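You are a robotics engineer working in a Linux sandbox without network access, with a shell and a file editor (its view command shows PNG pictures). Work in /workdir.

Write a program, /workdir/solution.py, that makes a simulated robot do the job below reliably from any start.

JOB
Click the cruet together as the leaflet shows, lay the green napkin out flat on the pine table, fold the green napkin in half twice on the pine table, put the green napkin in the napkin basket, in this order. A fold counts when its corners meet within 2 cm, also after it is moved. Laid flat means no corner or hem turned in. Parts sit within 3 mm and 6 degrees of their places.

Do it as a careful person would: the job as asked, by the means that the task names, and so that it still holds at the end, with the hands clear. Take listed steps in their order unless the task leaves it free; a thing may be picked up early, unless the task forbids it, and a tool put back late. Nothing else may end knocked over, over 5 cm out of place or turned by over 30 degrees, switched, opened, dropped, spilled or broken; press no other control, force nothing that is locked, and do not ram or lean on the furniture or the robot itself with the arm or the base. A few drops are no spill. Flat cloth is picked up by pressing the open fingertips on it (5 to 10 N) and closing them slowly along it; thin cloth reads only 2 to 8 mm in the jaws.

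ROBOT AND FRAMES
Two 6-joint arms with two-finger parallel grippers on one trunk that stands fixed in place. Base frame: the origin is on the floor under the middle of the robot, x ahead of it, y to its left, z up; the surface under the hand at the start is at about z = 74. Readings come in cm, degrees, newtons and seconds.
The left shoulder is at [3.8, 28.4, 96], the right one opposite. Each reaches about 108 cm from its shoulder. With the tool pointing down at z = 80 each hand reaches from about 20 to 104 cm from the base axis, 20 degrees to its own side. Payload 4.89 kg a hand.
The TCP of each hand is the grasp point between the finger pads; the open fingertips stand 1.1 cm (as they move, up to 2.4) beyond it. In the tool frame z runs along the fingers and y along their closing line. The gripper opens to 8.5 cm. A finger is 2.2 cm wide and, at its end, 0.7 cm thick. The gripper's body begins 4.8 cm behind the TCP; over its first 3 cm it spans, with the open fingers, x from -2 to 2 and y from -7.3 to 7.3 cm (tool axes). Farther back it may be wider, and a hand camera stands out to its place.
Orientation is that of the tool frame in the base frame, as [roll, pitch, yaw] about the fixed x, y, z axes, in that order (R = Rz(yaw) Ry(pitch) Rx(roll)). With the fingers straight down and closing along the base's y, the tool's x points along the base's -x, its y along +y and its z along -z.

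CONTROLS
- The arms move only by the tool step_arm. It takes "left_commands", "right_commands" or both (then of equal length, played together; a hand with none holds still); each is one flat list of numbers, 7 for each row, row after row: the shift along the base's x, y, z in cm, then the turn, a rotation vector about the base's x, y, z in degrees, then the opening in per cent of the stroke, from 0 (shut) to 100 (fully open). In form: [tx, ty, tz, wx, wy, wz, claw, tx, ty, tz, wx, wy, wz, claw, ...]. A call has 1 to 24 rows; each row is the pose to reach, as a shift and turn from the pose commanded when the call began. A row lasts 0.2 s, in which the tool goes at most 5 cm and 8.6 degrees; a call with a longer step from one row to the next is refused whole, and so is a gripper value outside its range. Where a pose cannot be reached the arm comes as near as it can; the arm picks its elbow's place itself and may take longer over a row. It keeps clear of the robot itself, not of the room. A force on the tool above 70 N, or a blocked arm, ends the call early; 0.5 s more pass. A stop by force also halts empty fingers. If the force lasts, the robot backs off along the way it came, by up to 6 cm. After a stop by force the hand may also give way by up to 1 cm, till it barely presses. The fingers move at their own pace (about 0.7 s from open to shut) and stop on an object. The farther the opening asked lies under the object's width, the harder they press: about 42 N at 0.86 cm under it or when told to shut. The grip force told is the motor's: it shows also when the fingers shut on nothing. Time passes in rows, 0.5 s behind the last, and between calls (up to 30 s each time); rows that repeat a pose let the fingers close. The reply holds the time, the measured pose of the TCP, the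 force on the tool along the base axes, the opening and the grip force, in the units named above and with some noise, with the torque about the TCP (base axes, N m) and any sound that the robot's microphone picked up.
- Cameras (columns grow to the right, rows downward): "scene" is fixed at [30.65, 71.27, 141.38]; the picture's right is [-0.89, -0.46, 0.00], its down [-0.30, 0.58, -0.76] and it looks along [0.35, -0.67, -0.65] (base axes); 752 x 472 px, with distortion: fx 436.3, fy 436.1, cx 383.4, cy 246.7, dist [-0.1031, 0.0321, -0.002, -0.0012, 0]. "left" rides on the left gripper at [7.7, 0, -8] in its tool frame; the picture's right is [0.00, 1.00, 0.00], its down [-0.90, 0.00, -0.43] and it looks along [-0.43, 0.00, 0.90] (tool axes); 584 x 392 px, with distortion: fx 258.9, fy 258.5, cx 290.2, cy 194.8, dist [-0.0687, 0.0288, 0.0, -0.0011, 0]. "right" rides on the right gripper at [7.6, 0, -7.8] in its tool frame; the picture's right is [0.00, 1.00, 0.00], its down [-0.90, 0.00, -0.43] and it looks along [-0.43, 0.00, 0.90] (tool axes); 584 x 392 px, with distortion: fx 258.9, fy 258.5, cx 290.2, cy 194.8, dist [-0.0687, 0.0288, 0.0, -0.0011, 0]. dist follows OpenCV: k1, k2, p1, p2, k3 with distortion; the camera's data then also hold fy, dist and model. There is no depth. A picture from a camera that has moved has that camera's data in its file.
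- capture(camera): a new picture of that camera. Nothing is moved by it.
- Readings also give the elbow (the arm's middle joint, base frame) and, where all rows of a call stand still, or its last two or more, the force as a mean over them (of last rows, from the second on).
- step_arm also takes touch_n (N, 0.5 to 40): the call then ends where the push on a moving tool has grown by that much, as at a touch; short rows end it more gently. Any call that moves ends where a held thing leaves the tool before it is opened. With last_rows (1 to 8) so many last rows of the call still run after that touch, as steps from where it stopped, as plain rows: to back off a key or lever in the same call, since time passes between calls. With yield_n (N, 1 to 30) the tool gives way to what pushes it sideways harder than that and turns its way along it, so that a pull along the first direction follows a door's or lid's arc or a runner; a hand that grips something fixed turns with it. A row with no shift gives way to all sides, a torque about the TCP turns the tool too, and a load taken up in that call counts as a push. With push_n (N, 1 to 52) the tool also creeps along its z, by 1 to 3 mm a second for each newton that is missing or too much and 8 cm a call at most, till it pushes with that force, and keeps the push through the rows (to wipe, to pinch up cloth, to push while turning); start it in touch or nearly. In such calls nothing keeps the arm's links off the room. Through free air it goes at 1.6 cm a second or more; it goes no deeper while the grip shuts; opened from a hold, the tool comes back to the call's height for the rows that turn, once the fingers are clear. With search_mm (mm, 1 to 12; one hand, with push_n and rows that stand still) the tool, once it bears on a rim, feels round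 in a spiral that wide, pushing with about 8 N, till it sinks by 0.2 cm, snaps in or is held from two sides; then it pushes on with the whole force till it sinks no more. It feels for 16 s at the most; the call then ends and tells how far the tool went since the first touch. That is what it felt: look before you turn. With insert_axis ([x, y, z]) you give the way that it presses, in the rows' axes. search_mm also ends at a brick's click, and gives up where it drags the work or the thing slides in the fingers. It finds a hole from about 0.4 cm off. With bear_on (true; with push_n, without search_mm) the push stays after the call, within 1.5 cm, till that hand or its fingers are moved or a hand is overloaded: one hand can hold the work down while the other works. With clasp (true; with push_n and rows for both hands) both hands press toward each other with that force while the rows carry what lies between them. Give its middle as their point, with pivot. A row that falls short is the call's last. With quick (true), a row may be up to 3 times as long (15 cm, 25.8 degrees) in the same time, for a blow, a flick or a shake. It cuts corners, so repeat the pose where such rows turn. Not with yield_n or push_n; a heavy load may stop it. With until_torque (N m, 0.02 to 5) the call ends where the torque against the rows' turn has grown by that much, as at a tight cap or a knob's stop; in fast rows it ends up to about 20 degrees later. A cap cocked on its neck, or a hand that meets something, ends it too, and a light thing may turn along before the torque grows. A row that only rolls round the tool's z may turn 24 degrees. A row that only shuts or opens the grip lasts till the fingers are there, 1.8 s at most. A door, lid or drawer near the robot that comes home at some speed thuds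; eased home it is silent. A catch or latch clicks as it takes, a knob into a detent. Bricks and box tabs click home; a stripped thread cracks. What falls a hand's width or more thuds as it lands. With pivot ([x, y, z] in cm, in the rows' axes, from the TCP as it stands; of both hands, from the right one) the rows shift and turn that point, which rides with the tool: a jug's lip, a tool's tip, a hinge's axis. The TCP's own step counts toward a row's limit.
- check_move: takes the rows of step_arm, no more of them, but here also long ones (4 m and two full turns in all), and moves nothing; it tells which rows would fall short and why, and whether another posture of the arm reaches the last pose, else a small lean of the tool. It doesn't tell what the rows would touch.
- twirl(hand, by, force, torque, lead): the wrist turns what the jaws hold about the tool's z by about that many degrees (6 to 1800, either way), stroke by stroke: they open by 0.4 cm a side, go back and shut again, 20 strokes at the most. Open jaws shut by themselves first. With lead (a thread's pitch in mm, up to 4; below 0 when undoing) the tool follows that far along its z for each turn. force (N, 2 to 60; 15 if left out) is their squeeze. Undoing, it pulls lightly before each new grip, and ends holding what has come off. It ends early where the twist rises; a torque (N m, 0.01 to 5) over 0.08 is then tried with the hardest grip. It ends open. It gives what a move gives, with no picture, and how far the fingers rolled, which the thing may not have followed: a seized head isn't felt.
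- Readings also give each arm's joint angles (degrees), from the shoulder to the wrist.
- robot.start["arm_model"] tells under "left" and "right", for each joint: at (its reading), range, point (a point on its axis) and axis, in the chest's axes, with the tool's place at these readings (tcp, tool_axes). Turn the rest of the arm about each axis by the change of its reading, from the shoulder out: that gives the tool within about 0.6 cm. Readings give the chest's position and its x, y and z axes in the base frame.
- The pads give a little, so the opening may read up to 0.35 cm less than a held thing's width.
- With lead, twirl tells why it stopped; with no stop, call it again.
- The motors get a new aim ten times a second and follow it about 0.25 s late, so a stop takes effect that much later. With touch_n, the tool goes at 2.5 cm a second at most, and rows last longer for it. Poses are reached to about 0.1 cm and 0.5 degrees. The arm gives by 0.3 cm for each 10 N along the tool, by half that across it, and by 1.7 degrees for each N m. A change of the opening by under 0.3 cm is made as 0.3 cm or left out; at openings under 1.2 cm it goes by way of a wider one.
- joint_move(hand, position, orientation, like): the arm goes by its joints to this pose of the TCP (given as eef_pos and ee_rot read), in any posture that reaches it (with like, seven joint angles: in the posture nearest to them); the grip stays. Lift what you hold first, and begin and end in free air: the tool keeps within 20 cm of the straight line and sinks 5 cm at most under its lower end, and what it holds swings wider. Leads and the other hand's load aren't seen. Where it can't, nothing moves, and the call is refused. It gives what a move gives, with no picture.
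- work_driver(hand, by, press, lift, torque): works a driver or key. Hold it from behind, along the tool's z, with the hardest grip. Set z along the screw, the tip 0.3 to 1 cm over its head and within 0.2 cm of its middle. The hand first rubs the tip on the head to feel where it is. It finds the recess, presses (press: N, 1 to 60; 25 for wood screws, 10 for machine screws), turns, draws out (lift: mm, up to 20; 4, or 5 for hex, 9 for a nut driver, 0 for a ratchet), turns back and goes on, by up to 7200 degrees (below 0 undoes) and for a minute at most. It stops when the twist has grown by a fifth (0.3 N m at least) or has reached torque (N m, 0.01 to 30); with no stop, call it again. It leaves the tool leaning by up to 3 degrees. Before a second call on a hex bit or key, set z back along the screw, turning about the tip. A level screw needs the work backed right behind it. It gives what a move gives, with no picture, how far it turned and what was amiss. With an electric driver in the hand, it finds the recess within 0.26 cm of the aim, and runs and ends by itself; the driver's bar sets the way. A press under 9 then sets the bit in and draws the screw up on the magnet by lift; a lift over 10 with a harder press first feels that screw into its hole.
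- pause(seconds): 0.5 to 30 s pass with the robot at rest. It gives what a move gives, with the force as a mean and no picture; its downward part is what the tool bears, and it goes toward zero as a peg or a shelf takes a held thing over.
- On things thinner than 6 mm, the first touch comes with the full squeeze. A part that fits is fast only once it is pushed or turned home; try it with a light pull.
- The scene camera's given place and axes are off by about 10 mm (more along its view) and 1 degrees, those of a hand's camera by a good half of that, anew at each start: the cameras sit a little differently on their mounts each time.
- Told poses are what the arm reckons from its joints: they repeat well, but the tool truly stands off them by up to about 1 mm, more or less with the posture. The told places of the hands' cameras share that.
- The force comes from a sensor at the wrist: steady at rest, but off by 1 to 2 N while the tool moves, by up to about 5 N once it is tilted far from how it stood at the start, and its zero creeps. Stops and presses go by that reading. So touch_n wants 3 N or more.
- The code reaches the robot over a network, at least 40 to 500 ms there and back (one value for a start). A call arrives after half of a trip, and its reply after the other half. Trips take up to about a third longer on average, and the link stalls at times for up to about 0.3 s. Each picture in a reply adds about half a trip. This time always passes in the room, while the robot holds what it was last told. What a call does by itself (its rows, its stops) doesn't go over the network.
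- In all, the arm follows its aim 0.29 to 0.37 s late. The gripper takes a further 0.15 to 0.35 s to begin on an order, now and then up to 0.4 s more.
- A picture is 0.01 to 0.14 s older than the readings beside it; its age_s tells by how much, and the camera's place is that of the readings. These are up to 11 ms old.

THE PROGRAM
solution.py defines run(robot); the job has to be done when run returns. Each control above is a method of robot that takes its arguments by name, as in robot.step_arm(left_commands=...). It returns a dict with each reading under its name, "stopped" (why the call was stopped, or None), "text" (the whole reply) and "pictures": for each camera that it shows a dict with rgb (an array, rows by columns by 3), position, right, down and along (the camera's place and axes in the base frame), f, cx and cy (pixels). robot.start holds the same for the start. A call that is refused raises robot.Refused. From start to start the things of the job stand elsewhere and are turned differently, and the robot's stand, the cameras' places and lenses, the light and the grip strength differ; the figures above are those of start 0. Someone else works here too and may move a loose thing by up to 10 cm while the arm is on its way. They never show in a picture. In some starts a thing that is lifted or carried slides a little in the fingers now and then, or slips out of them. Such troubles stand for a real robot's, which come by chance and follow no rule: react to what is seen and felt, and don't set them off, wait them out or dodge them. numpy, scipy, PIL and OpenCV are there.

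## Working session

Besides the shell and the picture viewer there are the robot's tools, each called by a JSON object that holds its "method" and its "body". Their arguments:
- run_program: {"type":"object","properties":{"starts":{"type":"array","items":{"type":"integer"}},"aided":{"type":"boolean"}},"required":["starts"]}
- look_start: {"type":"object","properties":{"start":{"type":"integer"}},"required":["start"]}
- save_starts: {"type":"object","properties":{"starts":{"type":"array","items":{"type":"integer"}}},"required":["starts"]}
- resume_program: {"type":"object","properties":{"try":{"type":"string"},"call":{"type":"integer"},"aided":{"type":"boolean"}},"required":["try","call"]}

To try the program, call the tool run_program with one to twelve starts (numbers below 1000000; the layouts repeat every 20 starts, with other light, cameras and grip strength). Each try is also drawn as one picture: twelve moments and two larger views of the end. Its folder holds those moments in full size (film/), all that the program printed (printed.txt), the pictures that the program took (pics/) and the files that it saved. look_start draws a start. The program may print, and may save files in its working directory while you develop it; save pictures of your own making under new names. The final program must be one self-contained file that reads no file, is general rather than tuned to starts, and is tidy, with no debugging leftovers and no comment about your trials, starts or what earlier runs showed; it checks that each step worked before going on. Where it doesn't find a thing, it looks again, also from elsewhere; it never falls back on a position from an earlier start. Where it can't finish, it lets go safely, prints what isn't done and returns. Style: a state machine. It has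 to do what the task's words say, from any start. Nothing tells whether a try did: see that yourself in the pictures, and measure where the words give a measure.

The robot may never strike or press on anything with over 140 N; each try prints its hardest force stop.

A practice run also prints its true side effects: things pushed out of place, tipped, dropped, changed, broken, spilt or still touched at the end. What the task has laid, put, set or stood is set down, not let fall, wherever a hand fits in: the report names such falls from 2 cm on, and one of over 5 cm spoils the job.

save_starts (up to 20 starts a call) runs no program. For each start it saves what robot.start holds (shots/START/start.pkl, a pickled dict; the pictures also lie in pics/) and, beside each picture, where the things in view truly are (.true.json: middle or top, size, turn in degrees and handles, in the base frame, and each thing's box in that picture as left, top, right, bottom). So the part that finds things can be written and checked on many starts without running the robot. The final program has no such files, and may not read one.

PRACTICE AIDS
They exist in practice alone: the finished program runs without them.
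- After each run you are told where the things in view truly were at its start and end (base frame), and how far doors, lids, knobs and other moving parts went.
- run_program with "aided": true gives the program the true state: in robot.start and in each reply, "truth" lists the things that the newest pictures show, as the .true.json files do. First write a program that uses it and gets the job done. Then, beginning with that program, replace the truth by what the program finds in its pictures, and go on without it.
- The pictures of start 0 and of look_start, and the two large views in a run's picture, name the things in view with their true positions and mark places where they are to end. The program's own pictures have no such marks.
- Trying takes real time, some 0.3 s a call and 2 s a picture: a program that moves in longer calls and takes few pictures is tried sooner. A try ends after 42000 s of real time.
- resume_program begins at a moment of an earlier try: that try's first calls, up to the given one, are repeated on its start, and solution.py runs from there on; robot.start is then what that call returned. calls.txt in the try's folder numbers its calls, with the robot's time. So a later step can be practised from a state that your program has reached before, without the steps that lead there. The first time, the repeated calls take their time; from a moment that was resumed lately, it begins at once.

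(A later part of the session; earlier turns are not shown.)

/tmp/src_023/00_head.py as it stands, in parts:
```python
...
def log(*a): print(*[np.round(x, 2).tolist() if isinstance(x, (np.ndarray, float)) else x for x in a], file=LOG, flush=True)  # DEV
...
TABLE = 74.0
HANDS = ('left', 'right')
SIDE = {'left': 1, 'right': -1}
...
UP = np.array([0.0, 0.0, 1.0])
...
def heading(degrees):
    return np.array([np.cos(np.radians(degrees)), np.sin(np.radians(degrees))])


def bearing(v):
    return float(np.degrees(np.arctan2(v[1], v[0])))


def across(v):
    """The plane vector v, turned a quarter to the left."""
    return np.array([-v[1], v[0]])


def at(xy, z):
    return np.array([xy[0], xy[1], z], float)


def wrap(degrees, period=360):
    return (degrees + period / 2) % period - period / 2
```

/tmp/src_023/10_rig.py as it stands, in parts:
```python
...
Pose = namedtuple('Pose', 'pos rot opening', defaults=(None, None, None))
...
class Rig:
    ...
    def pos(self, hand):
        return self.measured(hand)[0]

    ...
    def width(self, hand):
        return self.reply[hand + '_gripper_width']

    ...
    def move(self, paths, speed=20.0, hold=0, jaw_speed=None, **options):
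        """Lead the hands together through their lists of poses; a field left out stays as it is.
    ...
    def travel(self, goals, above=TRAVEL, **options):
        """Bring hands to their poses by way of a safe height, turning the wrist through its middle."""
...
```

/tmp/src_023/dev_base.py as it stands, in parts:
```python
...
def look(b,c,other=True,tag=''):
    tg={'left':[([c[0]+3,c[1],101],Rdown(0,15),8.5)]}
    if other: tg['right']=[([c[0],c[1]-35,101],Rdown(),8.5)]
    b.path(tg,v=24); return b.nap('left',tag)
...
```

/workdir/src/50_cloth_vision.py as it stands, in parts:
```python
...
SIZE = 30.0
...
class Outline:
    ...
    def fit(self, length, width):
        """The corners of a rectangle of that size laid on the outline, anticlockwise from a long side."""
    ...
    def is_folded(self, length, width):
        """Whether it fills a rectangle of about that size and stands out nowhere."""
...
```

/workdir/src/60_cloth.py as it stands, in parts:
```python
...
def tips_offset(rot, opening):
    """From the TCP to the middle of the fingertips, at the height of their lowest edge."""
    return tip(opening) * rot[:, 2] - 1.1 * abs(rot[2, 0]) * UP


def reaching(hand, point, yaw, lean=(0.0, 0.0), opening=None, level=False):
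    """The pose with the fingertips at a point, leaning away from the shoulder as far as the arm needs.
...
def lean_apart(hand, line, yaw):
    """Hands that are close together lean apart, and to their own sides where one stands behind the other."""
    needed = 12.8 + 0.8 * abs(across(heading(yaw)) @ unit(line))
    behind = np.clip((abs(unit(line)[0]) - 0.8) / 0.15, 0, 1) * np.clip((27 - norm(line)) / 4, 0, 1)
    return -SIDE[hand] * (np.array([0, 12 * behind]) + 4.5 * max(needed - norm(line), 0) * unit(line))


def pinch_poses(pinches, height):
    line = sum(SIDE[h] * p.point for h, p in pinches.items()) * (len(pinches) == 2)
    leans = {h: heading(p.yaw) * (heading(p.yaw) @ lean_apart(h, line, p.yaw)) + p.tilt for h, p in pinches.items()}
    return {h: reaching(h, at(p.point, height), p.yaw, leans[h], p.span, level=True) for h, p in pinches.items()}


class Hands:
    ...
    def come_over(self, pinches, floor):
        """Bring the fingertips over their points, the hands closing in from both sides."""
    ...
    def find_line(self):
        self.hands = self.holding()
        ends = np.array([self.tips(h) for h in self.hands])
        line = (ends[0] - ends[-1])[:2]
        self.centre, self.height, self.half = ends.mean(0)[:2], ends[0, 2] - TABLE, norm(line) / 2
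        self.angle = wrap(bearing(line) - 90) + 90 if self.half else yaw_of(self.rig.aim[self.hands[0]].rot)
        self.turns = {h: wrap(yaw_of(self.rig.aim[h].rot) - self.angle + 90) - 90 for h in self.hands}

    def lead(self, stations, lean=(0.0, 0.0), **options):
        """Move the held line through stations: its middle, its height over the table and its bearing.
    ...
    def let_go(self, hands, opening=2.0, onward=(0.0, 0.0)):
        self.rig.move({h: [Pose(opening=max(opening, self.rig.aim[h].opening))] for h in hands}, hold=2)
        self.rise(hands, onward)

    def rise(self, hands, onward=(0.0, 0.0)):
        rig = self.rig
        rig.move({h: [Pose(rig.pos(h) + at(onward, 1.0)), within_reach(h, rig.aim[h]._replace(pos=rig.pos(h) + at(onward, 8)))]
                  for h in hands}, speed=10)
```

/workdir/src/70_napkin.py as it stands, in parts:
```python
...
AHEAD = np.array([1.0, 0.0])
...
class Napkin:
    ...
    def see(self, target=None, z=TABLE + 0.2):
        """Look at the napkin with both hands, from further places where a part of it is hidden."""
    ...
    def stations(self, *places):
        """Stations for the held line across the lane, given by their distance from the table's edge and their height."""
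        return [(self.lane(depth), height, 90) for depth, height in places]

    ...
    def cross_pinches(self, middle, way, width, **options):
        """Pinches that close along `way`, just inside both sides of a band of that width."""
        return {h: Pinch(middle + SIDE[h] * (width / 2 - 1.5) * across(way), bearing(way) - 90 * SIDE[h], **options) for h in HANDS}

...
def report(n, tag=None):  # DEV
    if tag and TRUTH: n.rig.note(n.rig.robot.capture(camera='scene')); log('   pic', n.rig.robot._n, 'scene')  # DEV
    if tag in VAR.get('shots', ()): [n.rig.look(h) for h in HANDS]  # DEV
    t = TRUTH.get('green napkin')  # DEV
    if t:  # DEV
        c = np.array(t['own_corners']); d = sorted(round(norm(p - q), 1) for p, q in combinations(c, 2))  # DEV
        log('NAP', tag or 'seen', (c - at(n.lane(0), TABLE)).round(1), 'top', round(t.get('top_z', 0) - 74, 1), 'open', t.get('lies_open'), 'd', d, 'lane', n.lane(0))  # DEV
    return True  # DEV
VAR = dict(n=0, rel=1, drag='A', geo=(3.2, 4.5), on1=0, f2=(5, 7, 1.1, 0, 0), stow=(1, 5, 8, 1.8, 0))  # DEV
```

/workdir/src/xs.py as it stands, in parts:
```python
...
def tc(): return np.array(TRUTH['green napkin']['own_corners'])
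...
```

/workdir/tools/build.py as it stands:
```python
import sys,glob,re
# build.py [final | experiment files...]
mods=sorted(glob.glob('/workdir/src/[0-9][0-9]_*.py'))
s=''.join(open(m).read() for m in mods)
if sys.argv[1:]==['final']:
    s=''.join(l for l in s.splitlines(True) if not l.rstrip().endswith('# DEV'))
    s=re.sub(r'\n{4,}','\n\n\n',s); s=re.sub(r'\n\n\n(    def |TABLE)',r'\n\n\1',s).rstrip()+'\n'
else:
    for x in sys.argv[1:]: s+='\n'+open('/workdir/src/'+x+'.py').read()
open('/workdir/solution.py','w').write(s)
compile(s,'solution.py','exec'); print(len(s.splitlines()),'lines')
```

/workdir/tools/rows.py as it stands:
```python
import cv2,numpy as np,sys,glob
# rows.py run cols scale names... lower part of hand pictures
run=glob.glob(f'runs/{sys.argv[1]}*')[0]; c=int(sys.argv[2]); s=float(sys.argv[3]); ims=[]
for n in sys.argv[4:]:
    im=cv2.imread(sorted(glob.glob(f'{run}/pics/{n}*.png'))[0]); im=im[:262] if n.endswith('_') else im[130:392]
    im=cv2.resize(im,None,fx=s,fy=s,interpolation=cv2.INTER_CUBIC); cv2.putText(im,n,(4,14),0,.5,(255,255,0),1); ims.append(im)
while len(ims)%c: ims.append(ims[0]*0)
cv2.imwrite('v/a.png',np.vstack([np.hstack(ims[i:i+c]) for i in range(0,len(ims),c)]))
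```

```bash
cd /workdir; cat runs/028_start3/log.txt | tail -n +8 | grep -v -E '^box|pic|TQ' | cut -c1-170; ls runs/028_start3/pics | grep png | tr '\n' ' '
```

```text
#6 t=356.1 l [54.17, -2.32, 80.96] F[0.3, 0.2, 0.5] w6.03 g0.0 r [54.22, -14.09, 80.94] F[-1.4, -1.1, 0.3] w6.0 g0.1   
#7 t=358.3 l [54.19, -2.31, 76.9] F[0.0, 0.1, 0.2] w6.03 g0.0 r [54.24, -14.1, 76.94] F[-1.1, -1.0, 0.7] w6.0 g0.0   
#8 t=360.8 l [54.24, -2.43, 76.15] F[-0.3, 2.2, 10.4] w6.12 g3.2 r [54.28, -14.06, 76.13] F[-1.7, -1.9, 9.9] w6.12 g2.0 push_n  
#9 t=364.1 l [54.22, -2.41, 76.59] F[-0.8, -0.5, 11.2] w3.48 g2.0 r [54.34, -14.04, 76.58] F[-1.4, -1.2, 12.3] w3.36 g2.0 push_n  
  MOVED [[-1.3, 0.4], [1.3, -0.1], [1.3, -0.2], [-1.3, 0.1]]
#11 t=366.1 l [54.19, -2.43, 76.68] F[-1.1, 0.9, 10.0] w1.97 g1.8 r [54.35, -14.07, 76.66] F[0.4, -0.6, 10.1] w1.97 g1.3 push_n  
  MOVED [[-2.0, 0.4], [2.0, -0.1], [2.1, -0.2], [-2.0, 0.1]]
#13 t=369.0 l [54.26, -2.42, 76.68] F[-0.1, -1.0, 10.7] w0.84 g11.0 r [54.28, -14.03, 76.7] F[-0.9, 0.2, 9.9] w0.61 g0.2 push_n  
  MOVED [[-2.5, -0.1], [2.2, -0.4], [2.3, -0.7], [-2.5, -0.6]]
#15 t=370.7 l [54.22, -2.44, 76.67] F[-0.3, -1.1, 10.6] w0.67 g29.3 r [54.28, -14.0, 76.71] F[0.1, 0.9, 9.2] w0.17 g29.4   
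#16 t=372.3 l [54.14, -2.43, 77.18] F[-0.1, 0.1, -0.1] w0.61 g29.9 r [54.19, -14.06, 77.27] F[-1.4, -0.4, -0.4] w0.17 g29.3   
NAP gathered [[30.3, -0.2, 0.1], [5.2, -0.9, 0.1], [5.4, -1.0, 0.2], [28.9, 0.4, 0.2]] top 3.1 open 0.42 d [0.2, 1.5, 23.5, 23.7, 24.9, 25.1] lane [36.5, -0.6]
  MOVED [[-2.2, 0.6], [2.2, -0.4], [2.3, -0.7], [-3.2, 0.6]]
#20 t=377.9 l [32.98, 5.3, 81.56] F[0.1, 0.2, -0.1] w0.61 g29.3 r [33.02, -6.47, 81.47] F[-1.7, 0.0, 0.9] w0.17 g29.4   
NAP hanging [[-2.4, 7.1, -8.2], [-3.9, 7.3, -7.9], [-3.7, 6.7, -7.3], [-2.4, 8.3, -5.6]] top 7.3 open 0.09 d [0.9, 1.5, 1.6, 2.7, 2.9, 2.9] lane [36.5, -0.6]
#22 t=381.6 l [54.51, 5.3, 77.29] F[-0.7, -0.4, 0.7] w0.61 g30.1 r [54.54, -6.46, 77.24] F[-0.9, -0.8, 0.3] w0.17 g29.8   
NAP laid [[5.2, 7.0, 0.1], [5.3, 7.1, 0.3], [5.5, 7.1, 0.4], [8.1, 8.6, 0.1]] top 3.2 open 0.25 d [0.2, 0.2, 0.4, 3.0, 3.2, 3.3] lane [36.5, -0.6]
#26 t=384.4 l [54.48, 5.27, 77.18] F[0.3, -0.8, -0.1] w1.51 g0.1 r [54.53, -6.48, 77.26] F[-0.4, -1.3, 0.0] w1.48 g0.0   
NAP released [[5.1, 7.4, 0.1], [5.2, 7.5, 0.3], [5.5, 7.5, 0.4], [8.1, 8.9, 0.1]] top 3.0 open 0.25 d [0.2, 0.3, 0.5, 3.0, 3.2, 3.4] lane [36.5, -0.6]
#30 t=387.3 l [54.44, 5.31, 85.21] F[0.7, 0.0, 0.0] w1.51 g0.0 r [54.52, -6.47, 85.29] F[-1.2, -0.5, -0.2] w1.48 g0.0   
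#31 t=391.1 l [56.24, 11.44, 108.27] F[0.0, -0.3, -0.3] w8.53 g0.0 r [56.24, -12.56, 108.2] F[-1.0, -0.8, 0.5] w8.53 g0.0   
NAP seen [[5.1, 7.4, 0.1], [5.2, 7.4, 0.3], [5.5, 7.4, 0.4], [8.1, 8.9, 0.1]] top 2.4 open 0.27 d [0.2, 0.3, 0.5, 3.0, 3.3, 3.4] lane [36.5, -0.6]
FOLDED? [14.79, 14.83] [15.67, 15.3] 0.91
#34 t=396.1 l [56.04, 11.97, 88.36] F[0.1, -0.4, 0.4] w4.44 g0.1 r [56.11, -13.16, 88.33] F[0.0, -0.1, 1.2] w4.44 g0.0   
#35 t=397.9 l [56.06, 5.31, 81.55] F[0.3, -0.1, 0.1] w4.44 g0.0 r [56.06, -6.42, 81.49] F[-0.6, -0.7, 1.2] w4.44 g0.0   
#36 t=400.6 l [56.1, 5.3, 77.33] F[-0.1, -0.5, 0.1] w4.44 g0.1 r [56.09, -6.42, 77.31] F[-1.2, -0.9, 1.4] w4.44 g0.1 touch_n  
#37 t=402.2 l [55.98, 5.19, 76.72] F[0.4, -0.2, 0.1] w4.44 g0.0 r [56.1, -6.45, 77.03] F[-0.6, -0.8, 0.9] w4.44 g0.0 push_n  
#38 t=404.5 l [54.1, 5.19, 76.65] F[1.2, -0.3, 2.6] w0.55 g1.6 r [54.16, -6.4, 76.8] F[-0.2, -0.7, 1.7] w0.55 g0.9 push_n  
STAGE1 {'left': (0.55, 1.6), 'right': (0.55, 0.9)}
#39 t=405.9 l [54.12, 5.18, 76.65] F[1.3, -1.0, 2.8] w0.2 g30.1 r [54.16, -6.41, 76.81] F[-0.3, -0.4, 0.9] w0.17 g29.6   
#40 t=407.4 l [54.1, 5.17, 77.4] F[0.4, -0.4, -0.3] w0.2 g30.2 r [54.16, -6.4, 77.65] F[-0.4, -0.4, 0.5] w0.17 g30.1   
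PINCH {'left': 0.2, 'right': 0.17} [30.2, 30.1]
NAP regripped [[3.1, 6.5, 0.1], [3.0, 6.2, 0.4], [4.7, 6.9, 0.3], [5.8, 8.2, 0.1]] top 3.6 open 0.24 d [0.4, 1.7, 1.7, 1.8, 3.2, 3.5] lane [36.5, -0.6]
#44 t=413.9 l [38.33, 38.02, 88.5] F[0.7, -0.5, 0.1] w0.2 g29.6 r [38.34, 26.46, 88.51] F[-1.6, -0.7, 0.7] w0.17 g30.0   
#45 t=414.9 l [38.34, 38.02, 88.5] F[0.4, -0.1, 0.0] w0.2 g30.7 r [38.37, 26.45, 88.52] F[-1.8, -0.4, 1.2] w0.17 g29.9   
NAP hanging [[0.9, 23.7, 0.2], [0.1, 23.7, -3.6], [1.1, 40.4, 0.3], [4.1, 38.5, 0.1]] top 13.9 open 0.15 d [3.6, 3.9, 15.1, 15.8, 16.7, 17.2] lane [36.5, -0.6]
#47 t=418.9 l [55.85, 38.02, 78.11] F[0.0, 0.0, 0.0] w0.2 g29.3 r [55.87, 26.4, 78.11] F[-1.5, -0.4, 0.4] w0.17 g29.8   
NAP laid [[6.4, 16.5, 2.4], [2.4, 25.6, 2.6], [7.3, 40.5, 0.6], [6.5, 39.8, 0.6]] top 6.4 open 0.33 d [1.1, 9.9, 14.9, 15.8, 23.4, 24.1] lane [36.5, -0.6]
#51 t=421.6 l [55.84, 38.02, 78.12] F[-0.3, 0.4, 0.0] w2.0 g0.1 r [55.84, 26.42, 78.09] F[-1.1, -0.7, 0.5] w1.97 g0.1   
#52 t=423.6 l [57.79, 38.01, 86.08] F[0.0, 0.3, 0.0] w2.0 g0.0 r [57.77, 26.47, 86.09] F[-1.5, -0.1, -0.5] w1.97 g0.1   
#53 t=427.6 l [52.1, 40.25, 108.17] F[0.1, -0.4, -0.5] w8.47 g0.1 r [52.05, 16.24, 108.2] F[-0.4, -0.7, 0.6] w8.47 g0.0   
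NAP seen [[6.4, 16.5, 2.4], [2.4, 25.6, 2.6], [7.3, 40.5, 0.6], [6.4, 39.8, 0.6]] top 6.4 open 0.35 d [1.1, 9.9, 14.9, 15.8, 23.4, 24.1] lane [36.5, -0.6]
FOLDED? [19.46, 16.2] [23.65, 19.16] 0.66
219_left.png 220_right.png 227_left.png 229_left.png 231_left.png 234_scene.png 235_left.png 236_right.png 238_scene.png 240_scene.png 241_left.png 242_right.png 244_scene.png 245_left.png 246_right.png 249_left.png 250_right.png 259_scene.png 260_left.png 261_right.png 264_scene.png 266_scene.png 267_left.png 268_right.png 272_left.png 273_right.png 
```

```bash
cd /workdir; python3 tools/rows.py 028 3 1.0 229 231 235 236 241 242 245 246 249_ 260 261 272_
```

```text
(no output)
```

View /workdir/v/a.png

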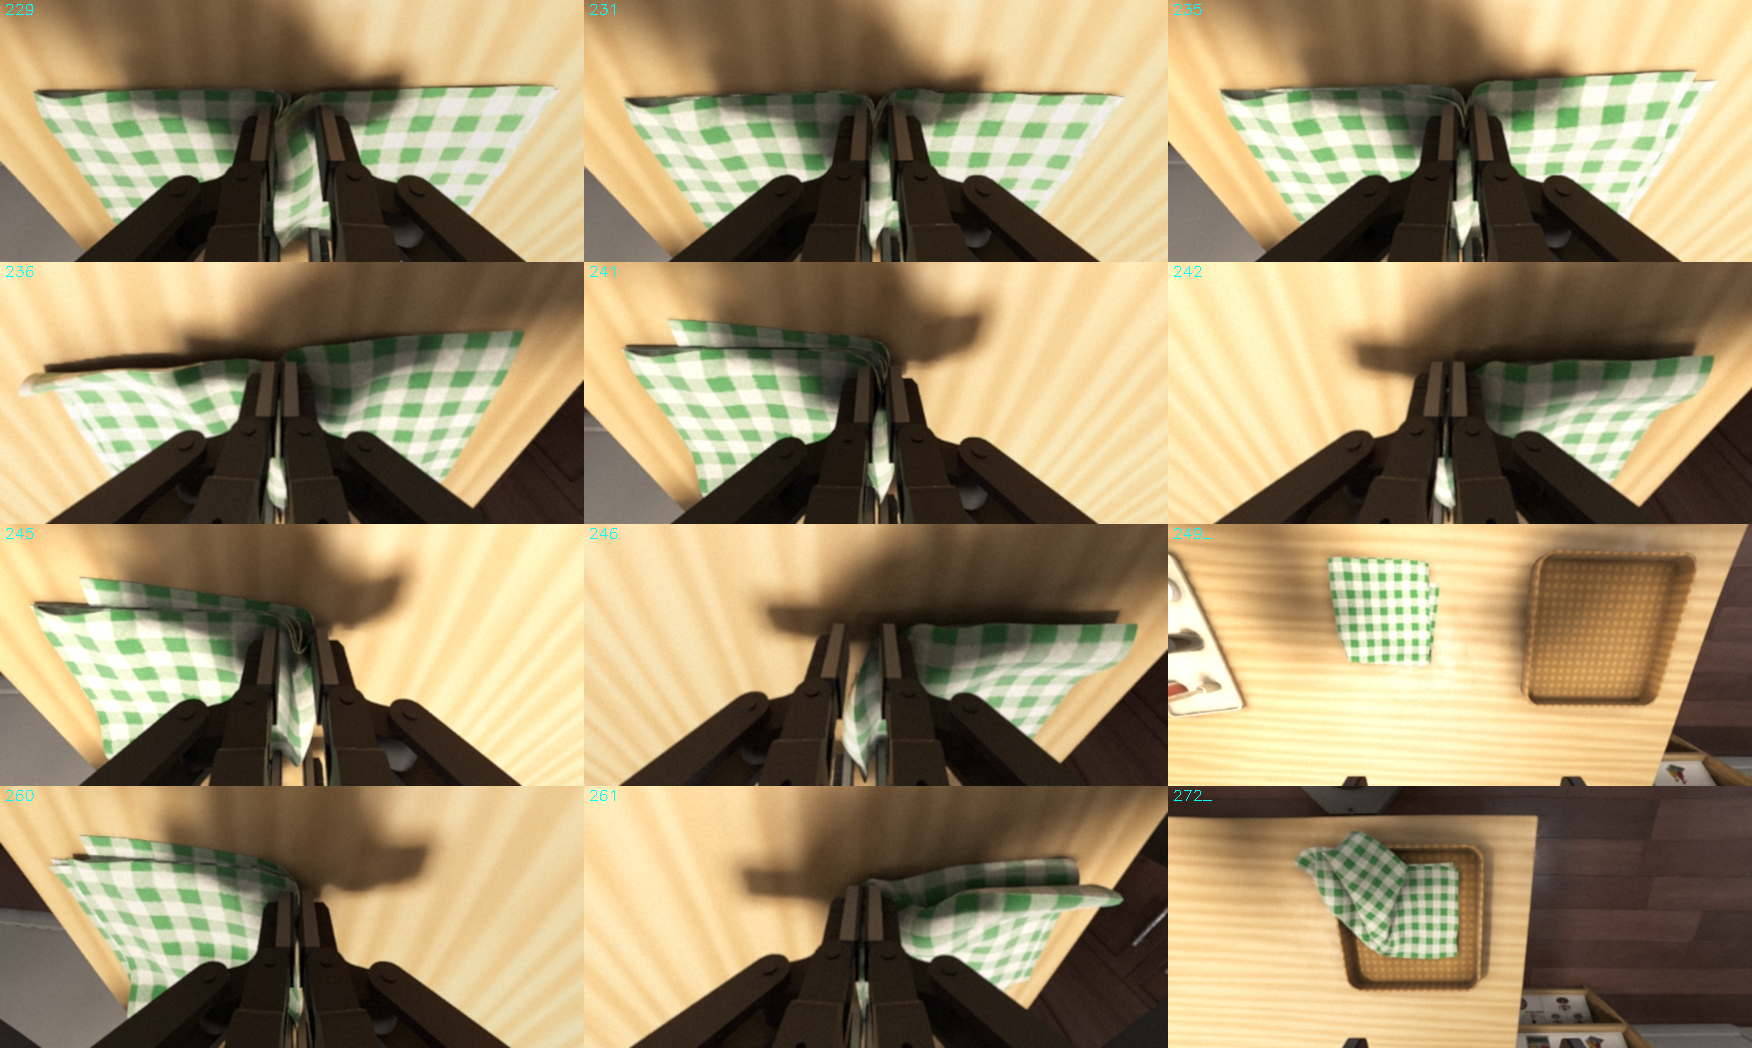

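```bash
cd /workdir && cat >> src/xs.py <<'E'
def tipz(r,h): return (r.pos(h)+tips_offset(r.aim[h].rot,r.width(h)))[2]
def gather3(n,pinches,force,upto,rise):
    r=n.rig; hands=n.hands; hands.pinches=pinches; before=tc()
    def mv(): r.look('right'); log('  MOVED',(tc()-before)[:,:2])
    hands.come_over(pinches,TABLE); r.move({h:[p] for h,p in pinch_poses(pinches,TABLE+.6).items()},speed=5,hold=1)
    r.move({h:[Pose()] for h in HANDS},hold=6,push_n=force)
    r.move({h:[Pose(opening=upto)] for h,p in pinches.items()},jaw_speed=2.5,push_n=force); mv()
    r.move({h:[Pose(r.pos(h)+rise*UP)] for h in HANDS},hold=1); mv()
    r.move({h:[Pose(opening=1.0)] for h in HANDS},jaw_speed=3.0,hold=1)
    r.move({h:[Pose(opening=0.)] for h in HANDS}); r.move({h:[Pose(r.pos(h)+.5*UP)] for h in HANDS},speed=5,hold=2)
    report(n,'gathered'); hands.find_line(); d=tc()-before; log('  MOVED',d[:,:2]); return d
def flap_pose(hands,h,way,along,height,lean,opening):
    arm=hands.half*heading(hands.angle); yaw=hands.angle+hands.turns[h]
    return reaching(h,at(hands.centre+SIDE[h]*arm+along*way,TABLE+height),yaw,lean*way+lean_apart(h,2*arm,yaw),opening,level=True)
E
cat > src/x24.py <<'E'
def trial(job):
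    n=job.napkin; r=n.rig; hands=n.hands
    VAR.update(shots=('gathered','laid','bent','released','regripped'))
    n.see(); strip=n.outline.fit(SIZE,SIZE/2); way=heading(wrap(bearing(strip[1]-strip[0]),180))
    mid=strip.mean(0); mid+=way*((tc().mean(0)[:2]-mid)@way)
    d=gather3(n,n.cross_pinches(mid-.35*across(way),way,n.outline.extent[1]+.7,span=6.0),10,2.2,.45)
    if np.abs(d[:,0]).min()<0.8 or len(hands.hands)<2: return
    hands.lead([(hands.centre,14,hands.angle),*n.stations((-3.5,14),(-3.5,5))],speed=14,hold=1); report(n,'hanging')
    hands.lead(n.stations((3,3.5),(13,2.0),(18,0.75)),speed=10); report(n,'laid')
    r.move({h:[flap_pose(hands,h,AHEAD,-.3,1.2,32,0.0)] for h in HANDS},hold=1); report(n,'bent')
    r.move({h:[flap_pose(hands,h,AHEAD,.2,1.6,32,1.5),flap_pose(hands,h,AHEAD,0,1.5,0,4.5)] for h in HANDS},jaw_speed=4,hold=1); report(n,'released'); hands.rise(HANDS)
    n.see(z=TABLE+.5).is_folded(15,15)
    r.travel({h:flap_pose(hands,h,AHEAD,.4,8,0,5.5) for h in HANDS},hold=0)
    r.move({h:[flap_pose(hands,h,AHEAD,.4,.95,0,5.5)] for h in HANDS},speed=8,hold=1)
    r.move({h:[flap_pose(hands,h,AHEAD,a,.9,0,o) for a,o in ((.4,4),(.2,2.5),(0,1.0))] for h in HANDS},jaw_speed=3,hold=1); r.move({h:[Pose(opening=0.0)] for h in HANDS},hold=1)
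    r.move({h:[Pose(r.pos(h)+.5*UP)] for h in HANDS},speed=5,hold=2)
    report(n,'regripped'); hands.find_line()
    if len(hands.hands)<2: return
    angle=90+wrap(n.basket.yaw,90); way,centre=heading(angle-90),n.basket.centre
    hands.lead([(hands.centre-1*way,7,hands.angle),(hands.centre-5*way,18,hands.angle),(centre-13*way,18,angle),(centre-13*way,14.5,angle)],speed=14,hold=1); report(n,'hanging')
    hands.lead([(centre+d*way,l,angle) for d,l in ((-9,10),(-4,6.5),(2,4.5),(5,1.6))],speed=8); report(n,'laid')
    hands.let_go(HANDS,2.0,2.0*way)
    n.see(n.basket.centre+[4,-4],TABLE+1).is_folded(15,15)
E
python3 tools/build.py xs x24
```

```text
1702 lines
```

{"method": "resume_program", "body": {"try": "024_start3", "call": 178, "aided": true}}

```text
start 3: the program ran to its end; ended at 441 s after 54 calls; force stops 0; side effects: none; picture: runs/029_start3/film.png
truly, at the start (base frame, cm): cruet stand middle [53.6, -14.8, 75.5], turned 118.0 degrees; cruet salt pot middle [53.5, -38.4, 76.9], turned -83.0 degrees; cruet pepper pot middle [52.7, -31.6, 76.9], turned -83.0 degrees; pick holder middle [60.9, -37.4, 77.1], turned -83.0 degrees; cruet handle middle [60.1, -30.7, 80.4], turned -83.0 degrees; white cruet top middle [45.2, -32.5, 75.1], turned -83.0 degrees; black cruet top middle [46.0, -39.3, 75.1], turned -83.0 degrees; green napkin middle [52.0, 8.2, 75.6], its own corners [[62.2, 11.2, 75.0], [58.3, 0.2, 74.1], [56.8, 0.4, 77.2], [37.0, 13.9, 74.1]], 38% lying open; pine table top [77.5, -20.5, 74.0], turned -90.0 degrees; linen basket top [51.7, 32.5, 74.5], turned -90.0 degrees; cruet tray middle [53.1, -35.0, 75.7], turned -83.0 degrees; napkin basket middle [51.7, 32.5, 76.0], turned -90.0 degrees
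truly, at the end (base frame, cm): cruet stand middle [55.1, -53.6, 75.5], turned 114.0 degrees; cruet pepper pot middle [52.7, -31.6, 76.9], turned -83.0 degrees; pick holder middle [60.9, -37.4, 77.1], turned -83.0 degrees; cruet handle middle [60.1, -30.7, 80.4], turned -83.0 degrees; white cruet top middle [45.2, -32.5, 75.1], turned -83.0 degrees; black cruet top middle [46.0, -39.3, 75.1], turned -83.0 degrees; green napkin middle [50.5, 32.8, 74.8], its own corners [[43.3, 39.6, 74.6], [43.6, 39.6, 74.7], [43.9, 39.7, 74.8], [44.5, 39.7, 74.6]], 27% lying open; pine table top [77.5, -20.5, 74.0], turned -90.0 degrees; linen basket top [51.7, 32.5, 74.5], turned -90.0 degrees; napkin basket middle [51.7, 32.5, 76.0], turned -90.0 degrees
```

```bash
cd /workdir; cat runs/029_start3/log.txt | tail -n +9 | grep -v -E '^box|pic|TQ' | cut -c1-170; ls runs/029_start3/pics | grep png | tr '\n' ' '
```

```text
#7 t=358.1 l [54.18, -2.4, 76.53] F[0.2, 0.0, 0.5] w6.03 g0.2 r [54.25, -14.76, 76.56] F[-1.3, -1.2, 0.6] w6.0 g0.1   
#8 t=360.4 l [54.23, -2.41, 76.08] F[-0.8, 1.4, 10.1] w6.12 g3.2 r [54.28, -14.71, 76.08] F[-0.3, -1.4, 11.0] w6.09 g1.8 push_n  
#9 t=363.8 l [54.23, -2.46, 76.63] F[-2.0, 1.2, 11.0] w2.15 g1.3 r [54.37, -14.68, 76.62] F[0.1, -1.1, 10.0] w2.15 g1.4 push_n  
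  MOVED [[-1.8, 0.4], [1.9, 0.0], [2.0, -0.1], [-2.0, 0.2]]
#11 t=365.5 l [54.08, -2.37, 76.82] F[0.3, -0.2, -0.2] w2.12 g0.0 r [54.21, -14.7, 76.82] F[-0.7, 0.1, 0.4] w2.12 g0.1  stopped in row 2 (right hand): the held thing left
  MOVED [[-1.8, 0.4], [1.9, 0.0], [2.0, -0.1], [-1.9, 0.1]]
#13 t=376.8 l [54.11, -2.36, 76.88] F[0.0, -0.3, 0.7] w0.99 g1.1 r [54.21, -14.7, 76.84] F[-0.8, -0.2, 0.4] w1.04 g0.0   
#14 t=382.6 l [54.1, -2.35, 76.84] F[0.2, -0.2, 0.0] w0.35 g29.2 r [54.21, -14.7, 76.84] F[-0.8, 0.2, 0.4] w0.32 g8.1   
#15 t=384.1 l [54.1, -2.38, 77.25] F[0.2, -0.1, 0.0] w0.35 g29.7 r [54.19, -14.73, 77.36] F[-1.1, 0.1, 0.0] w0.32 g8.0   
NAP gathered [[30.7, -0.4, 0.1], [5.0, -0.4, 0.2], [5.1, -0.3, 0.2], [30.3, -0.1, 0.1]] top 2.9 open 0.46 d [0.1, 0.5, 25.2, 25.3, 25.6, 25.7] lane [36.5, -0.6]
  MOVED [[-1.8, 0.4], [2.0, 0.1], [2.0, 0.0], [-1.8, 0.1]]
#19 t=389.6 l [32.97, 5.57, 81.39] F[0.4, 0.0, 0.0] w0.35 g29.9 r [33.0, -6.81, 81.46] F[-0.9, -0.5, 1.3] w0.32 g8.0   
NAP hanging [[-3.7, 7.4, -8.5], [-4.7, 7.0, -8.1], [-4.7, 7.6, -7.3], [-2.4, 6.3, -7.7]] top 7.0 open 0.07 d [1.0, 1.1, 1.6, 1.9, 2.4, 2.7] lane [36.5, -0.6]
#21 t=393.4 l [54.54, 5.61, 77.46] F[-2.3, -0.3, 7.3] w0.43 g29.9 r [54.5, -6.77, 77.15] F[-1.3, 0.0, 1.1] w0.35 g8.4   
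NAP laid [[5.5, 7.6, 0.2], [5.6, 7.9, 0.3], [5.9, 8.1, 0.5], [6.6, 8.0, 0.1]] top 2.9 open 0.24 d [0.3, 0.4, 0.7, 0.8, 1.0, 1.2] lane [36.5, -0.6]
#25 t=396.1 l [52.93, 5.6, 77.22] F[1.4, 1.1, 0.0] w0.35 g29.7 r [52.94, -6.77, 77.31] F[-1.5, 0.1, 0.2] w0.32 g8.3   
NAP bent [[5.9, 7.8, 0.1], [5.9, 8.0, 0.2], [6.1, 8.0, 0.4], [8.1, 8.2, 0.1]] top 2.9 open 0.24 d [0.2, 0.3, 0.4, 2.0, 2.2, 2.2] lane [36.5, -0.6]
#29 t=399.2 l [54.52, 5.55, 77.66] F[0.1, 0.1, 0.2] w4.52 g0.0 r [54.54, -6.8, 77.76] F[-1.3, -0.4, 0.7] w4.52 g0.0   
NAP released [[5.9, 7.8, 0.1], [5.9, 8.0, 0.2], [6.1, 8.0, 0.5], [8.1, 8.2, 0.1]] top 1.9 open 0.26 d [0.2, 0.4, 0.5, 2.0, 2.2, 2.2] lane [36.5, -0.6]
#33 t=401.9 l [54.48, 5.58, 85.59] F[0.3, -0.2, -0.4] w4.52 g0.0 r [54.56, -6.8, 85.78] F[-0.2, -0.6, -0.3] w4.52 g0.0   
#34 t=405.7 l [56.14, 11.42, 108.16] F[0.0, -0.2, 0.0] w8.53 g0.1 r [56.17, -12.63, 108.19] F[-1.0, 0.4, 0.1] w8.47 g0.0   
NAP seen [[5.9, 7.8, 0.1], [5.9, 8.0, 0.2], [6.1, 8.0, 0.5], [8.1, 8.2, 0.1]] top 1.9 open 0.26 d [0.2, 0.4, 0.5, 2.0, 2.2, 2.2] lane [36.5, -0.6]
FOLDED? [14.45, 14.41] [14.75, 14.73] 0.98
#37 t=410.9 l [54.92, 5.53, 83.96] F[-0.1, 0.0, 0.1] w5.51 g0.0 r [54.88, -6.83, 84.01] F[-0.8, -1.0, 0.4] w5.48 g0.1   
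#38 t=412.9 l [54.84, 5.56, 76.92] F[0.1, 0.2, 0.0] w5.51 g0.0 r [54.9, -6.76, 76.98] F[-1.2, -0.3, 0.6] w5.48 g0.1   
#39 t=416.9 l [54.48, 5.62, 77.29] F[0.5, -0.3, 0.5] w0.99 g0.7 r [54.49, -6.83, 77.4] F[-0.9, 0.0, 0.1] w0.96 g0.0   
#40 t=418.9 l [54.48, 5.63, 77.46] F[-0.5, 0.3, 3.8] w0.35 g29.6 r [54.49, -6.83, 77.41] F[-0.8, -0.1, 0.2] w0.23 g30.0   
#41 t=420.4 l [54.45, 5.61, 77.88] F[-0.2, -0.3, 0.0] w0.32 g30.0 r [54.5, -6.83, 77.92] F[-0.3, -0.2, 0.0] w0.23 g29.3   
NAP regripped [[5.0, 7.2, 0.1], [5.1, 7.3, 0.3], [5.4, 7.4, 0.4], [7.0, 7.7, 0.1]] top 2.9 open 0.25 d [0.2, 0.3, 0.5, 1.7, 2.0, 2.1] lane [36.5, -0.6]
#45 t=426.9 l [38.32, 38.42, 90.9] F[0.2, -0.2, 0.2] w0.32 g30.2 r [38.42, 25.99, 90.94] F[-0.9, -0.1, 0.7] w0.23 g29.6   
NAP hanging [[2.4, 40.0, 0.4], [1.2, 39.9, 1.0], [1.0, 40.4, 1.7], [2.4, 39.7, 1.1]] top 15.9 open 0.06 d [0.8, 0.9, 1.2, 1.3, 1.7, 2.0] lane [36.5, -0.6]
#47 t=431.0 l [56.46, 38.4, 78.15] F[-1.5, 0.7, 5.8] w0.41 g29.5 r [56.39, 26.0, 78.01] F[-1.2, -0.9, 0.1] w0.23 g30.0   
NAP laid [[6.7, 40.1, 0.6], [7.0, 40.2, 0.7], [7.4, 40.3, 0.8], [7.9, 40.2, 0.6]] top 3.1 open 0.25 d [0.3, 0.4, 0.5, 0.8, 0.9, 1.2] lane [36.5, -0.6]
#51 t=434.4 l [56.51, 38.39, 78.18] F[0.4, -0.1, 0.1] w1.97 g0.2 r [56.39, 26.0, 78.0] F[-0.5, -0.6, 0.8] w2.03 g0.0   
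#52 t=436.4 l [58.46, 38.39, 86.13] F[0.0, -0.1, -0.1] w1.97 g0.1 r [58.39, 25.96, 85.96] F[-0.7, -0.3, 0.6] w2.03 g0.0   
#53 t=440.3 l [52.06, 40.2, 108.22] F[0.1, -0.1, 0.0] w8.53 g0.0 r [52.07, 16.14, 108.18] F[0.0, -0.7, 1.4] w8.53 g0.1   
NAP seen [[6.8, 40.2, 0.6], [7.1, 40.2, 0.7], [7.4, 40.3, 0.8], [8.0, 40.3, 0.6]] top 2.1 open 0.27 d [0.3, 0.3, 0.6, 0.6, 0.9, 1.2] lane [36.5, -0.6]
FOLDED? [14.86, 14.49] [14.99, 14.66] 0.99
219_left.png 220_right.png 227_right.png 229_right.png 234_scene.png 235_left.png 236_right.png 238_scene.png 240_scene.png 241_left.png 242_right.png 244_scene.png 245_left.png 246_right.png 248_scene.png 249_left.png 250_right.png 253_left.png 254_right.png 260_scene.png 261_left.png 262_right.png 264_scene.png 266_scene.png 267_left.png 268_right.png 272_left.png 273_right.png 
```

```bash
cd /workdir; cp src/x24.py /tmp/x24_good.py; python3 tools/rows.py 029 3 1.0 235 241 245 236 242 246 249 253_ 261 250 272_ 262
```

```text
(no output)
```

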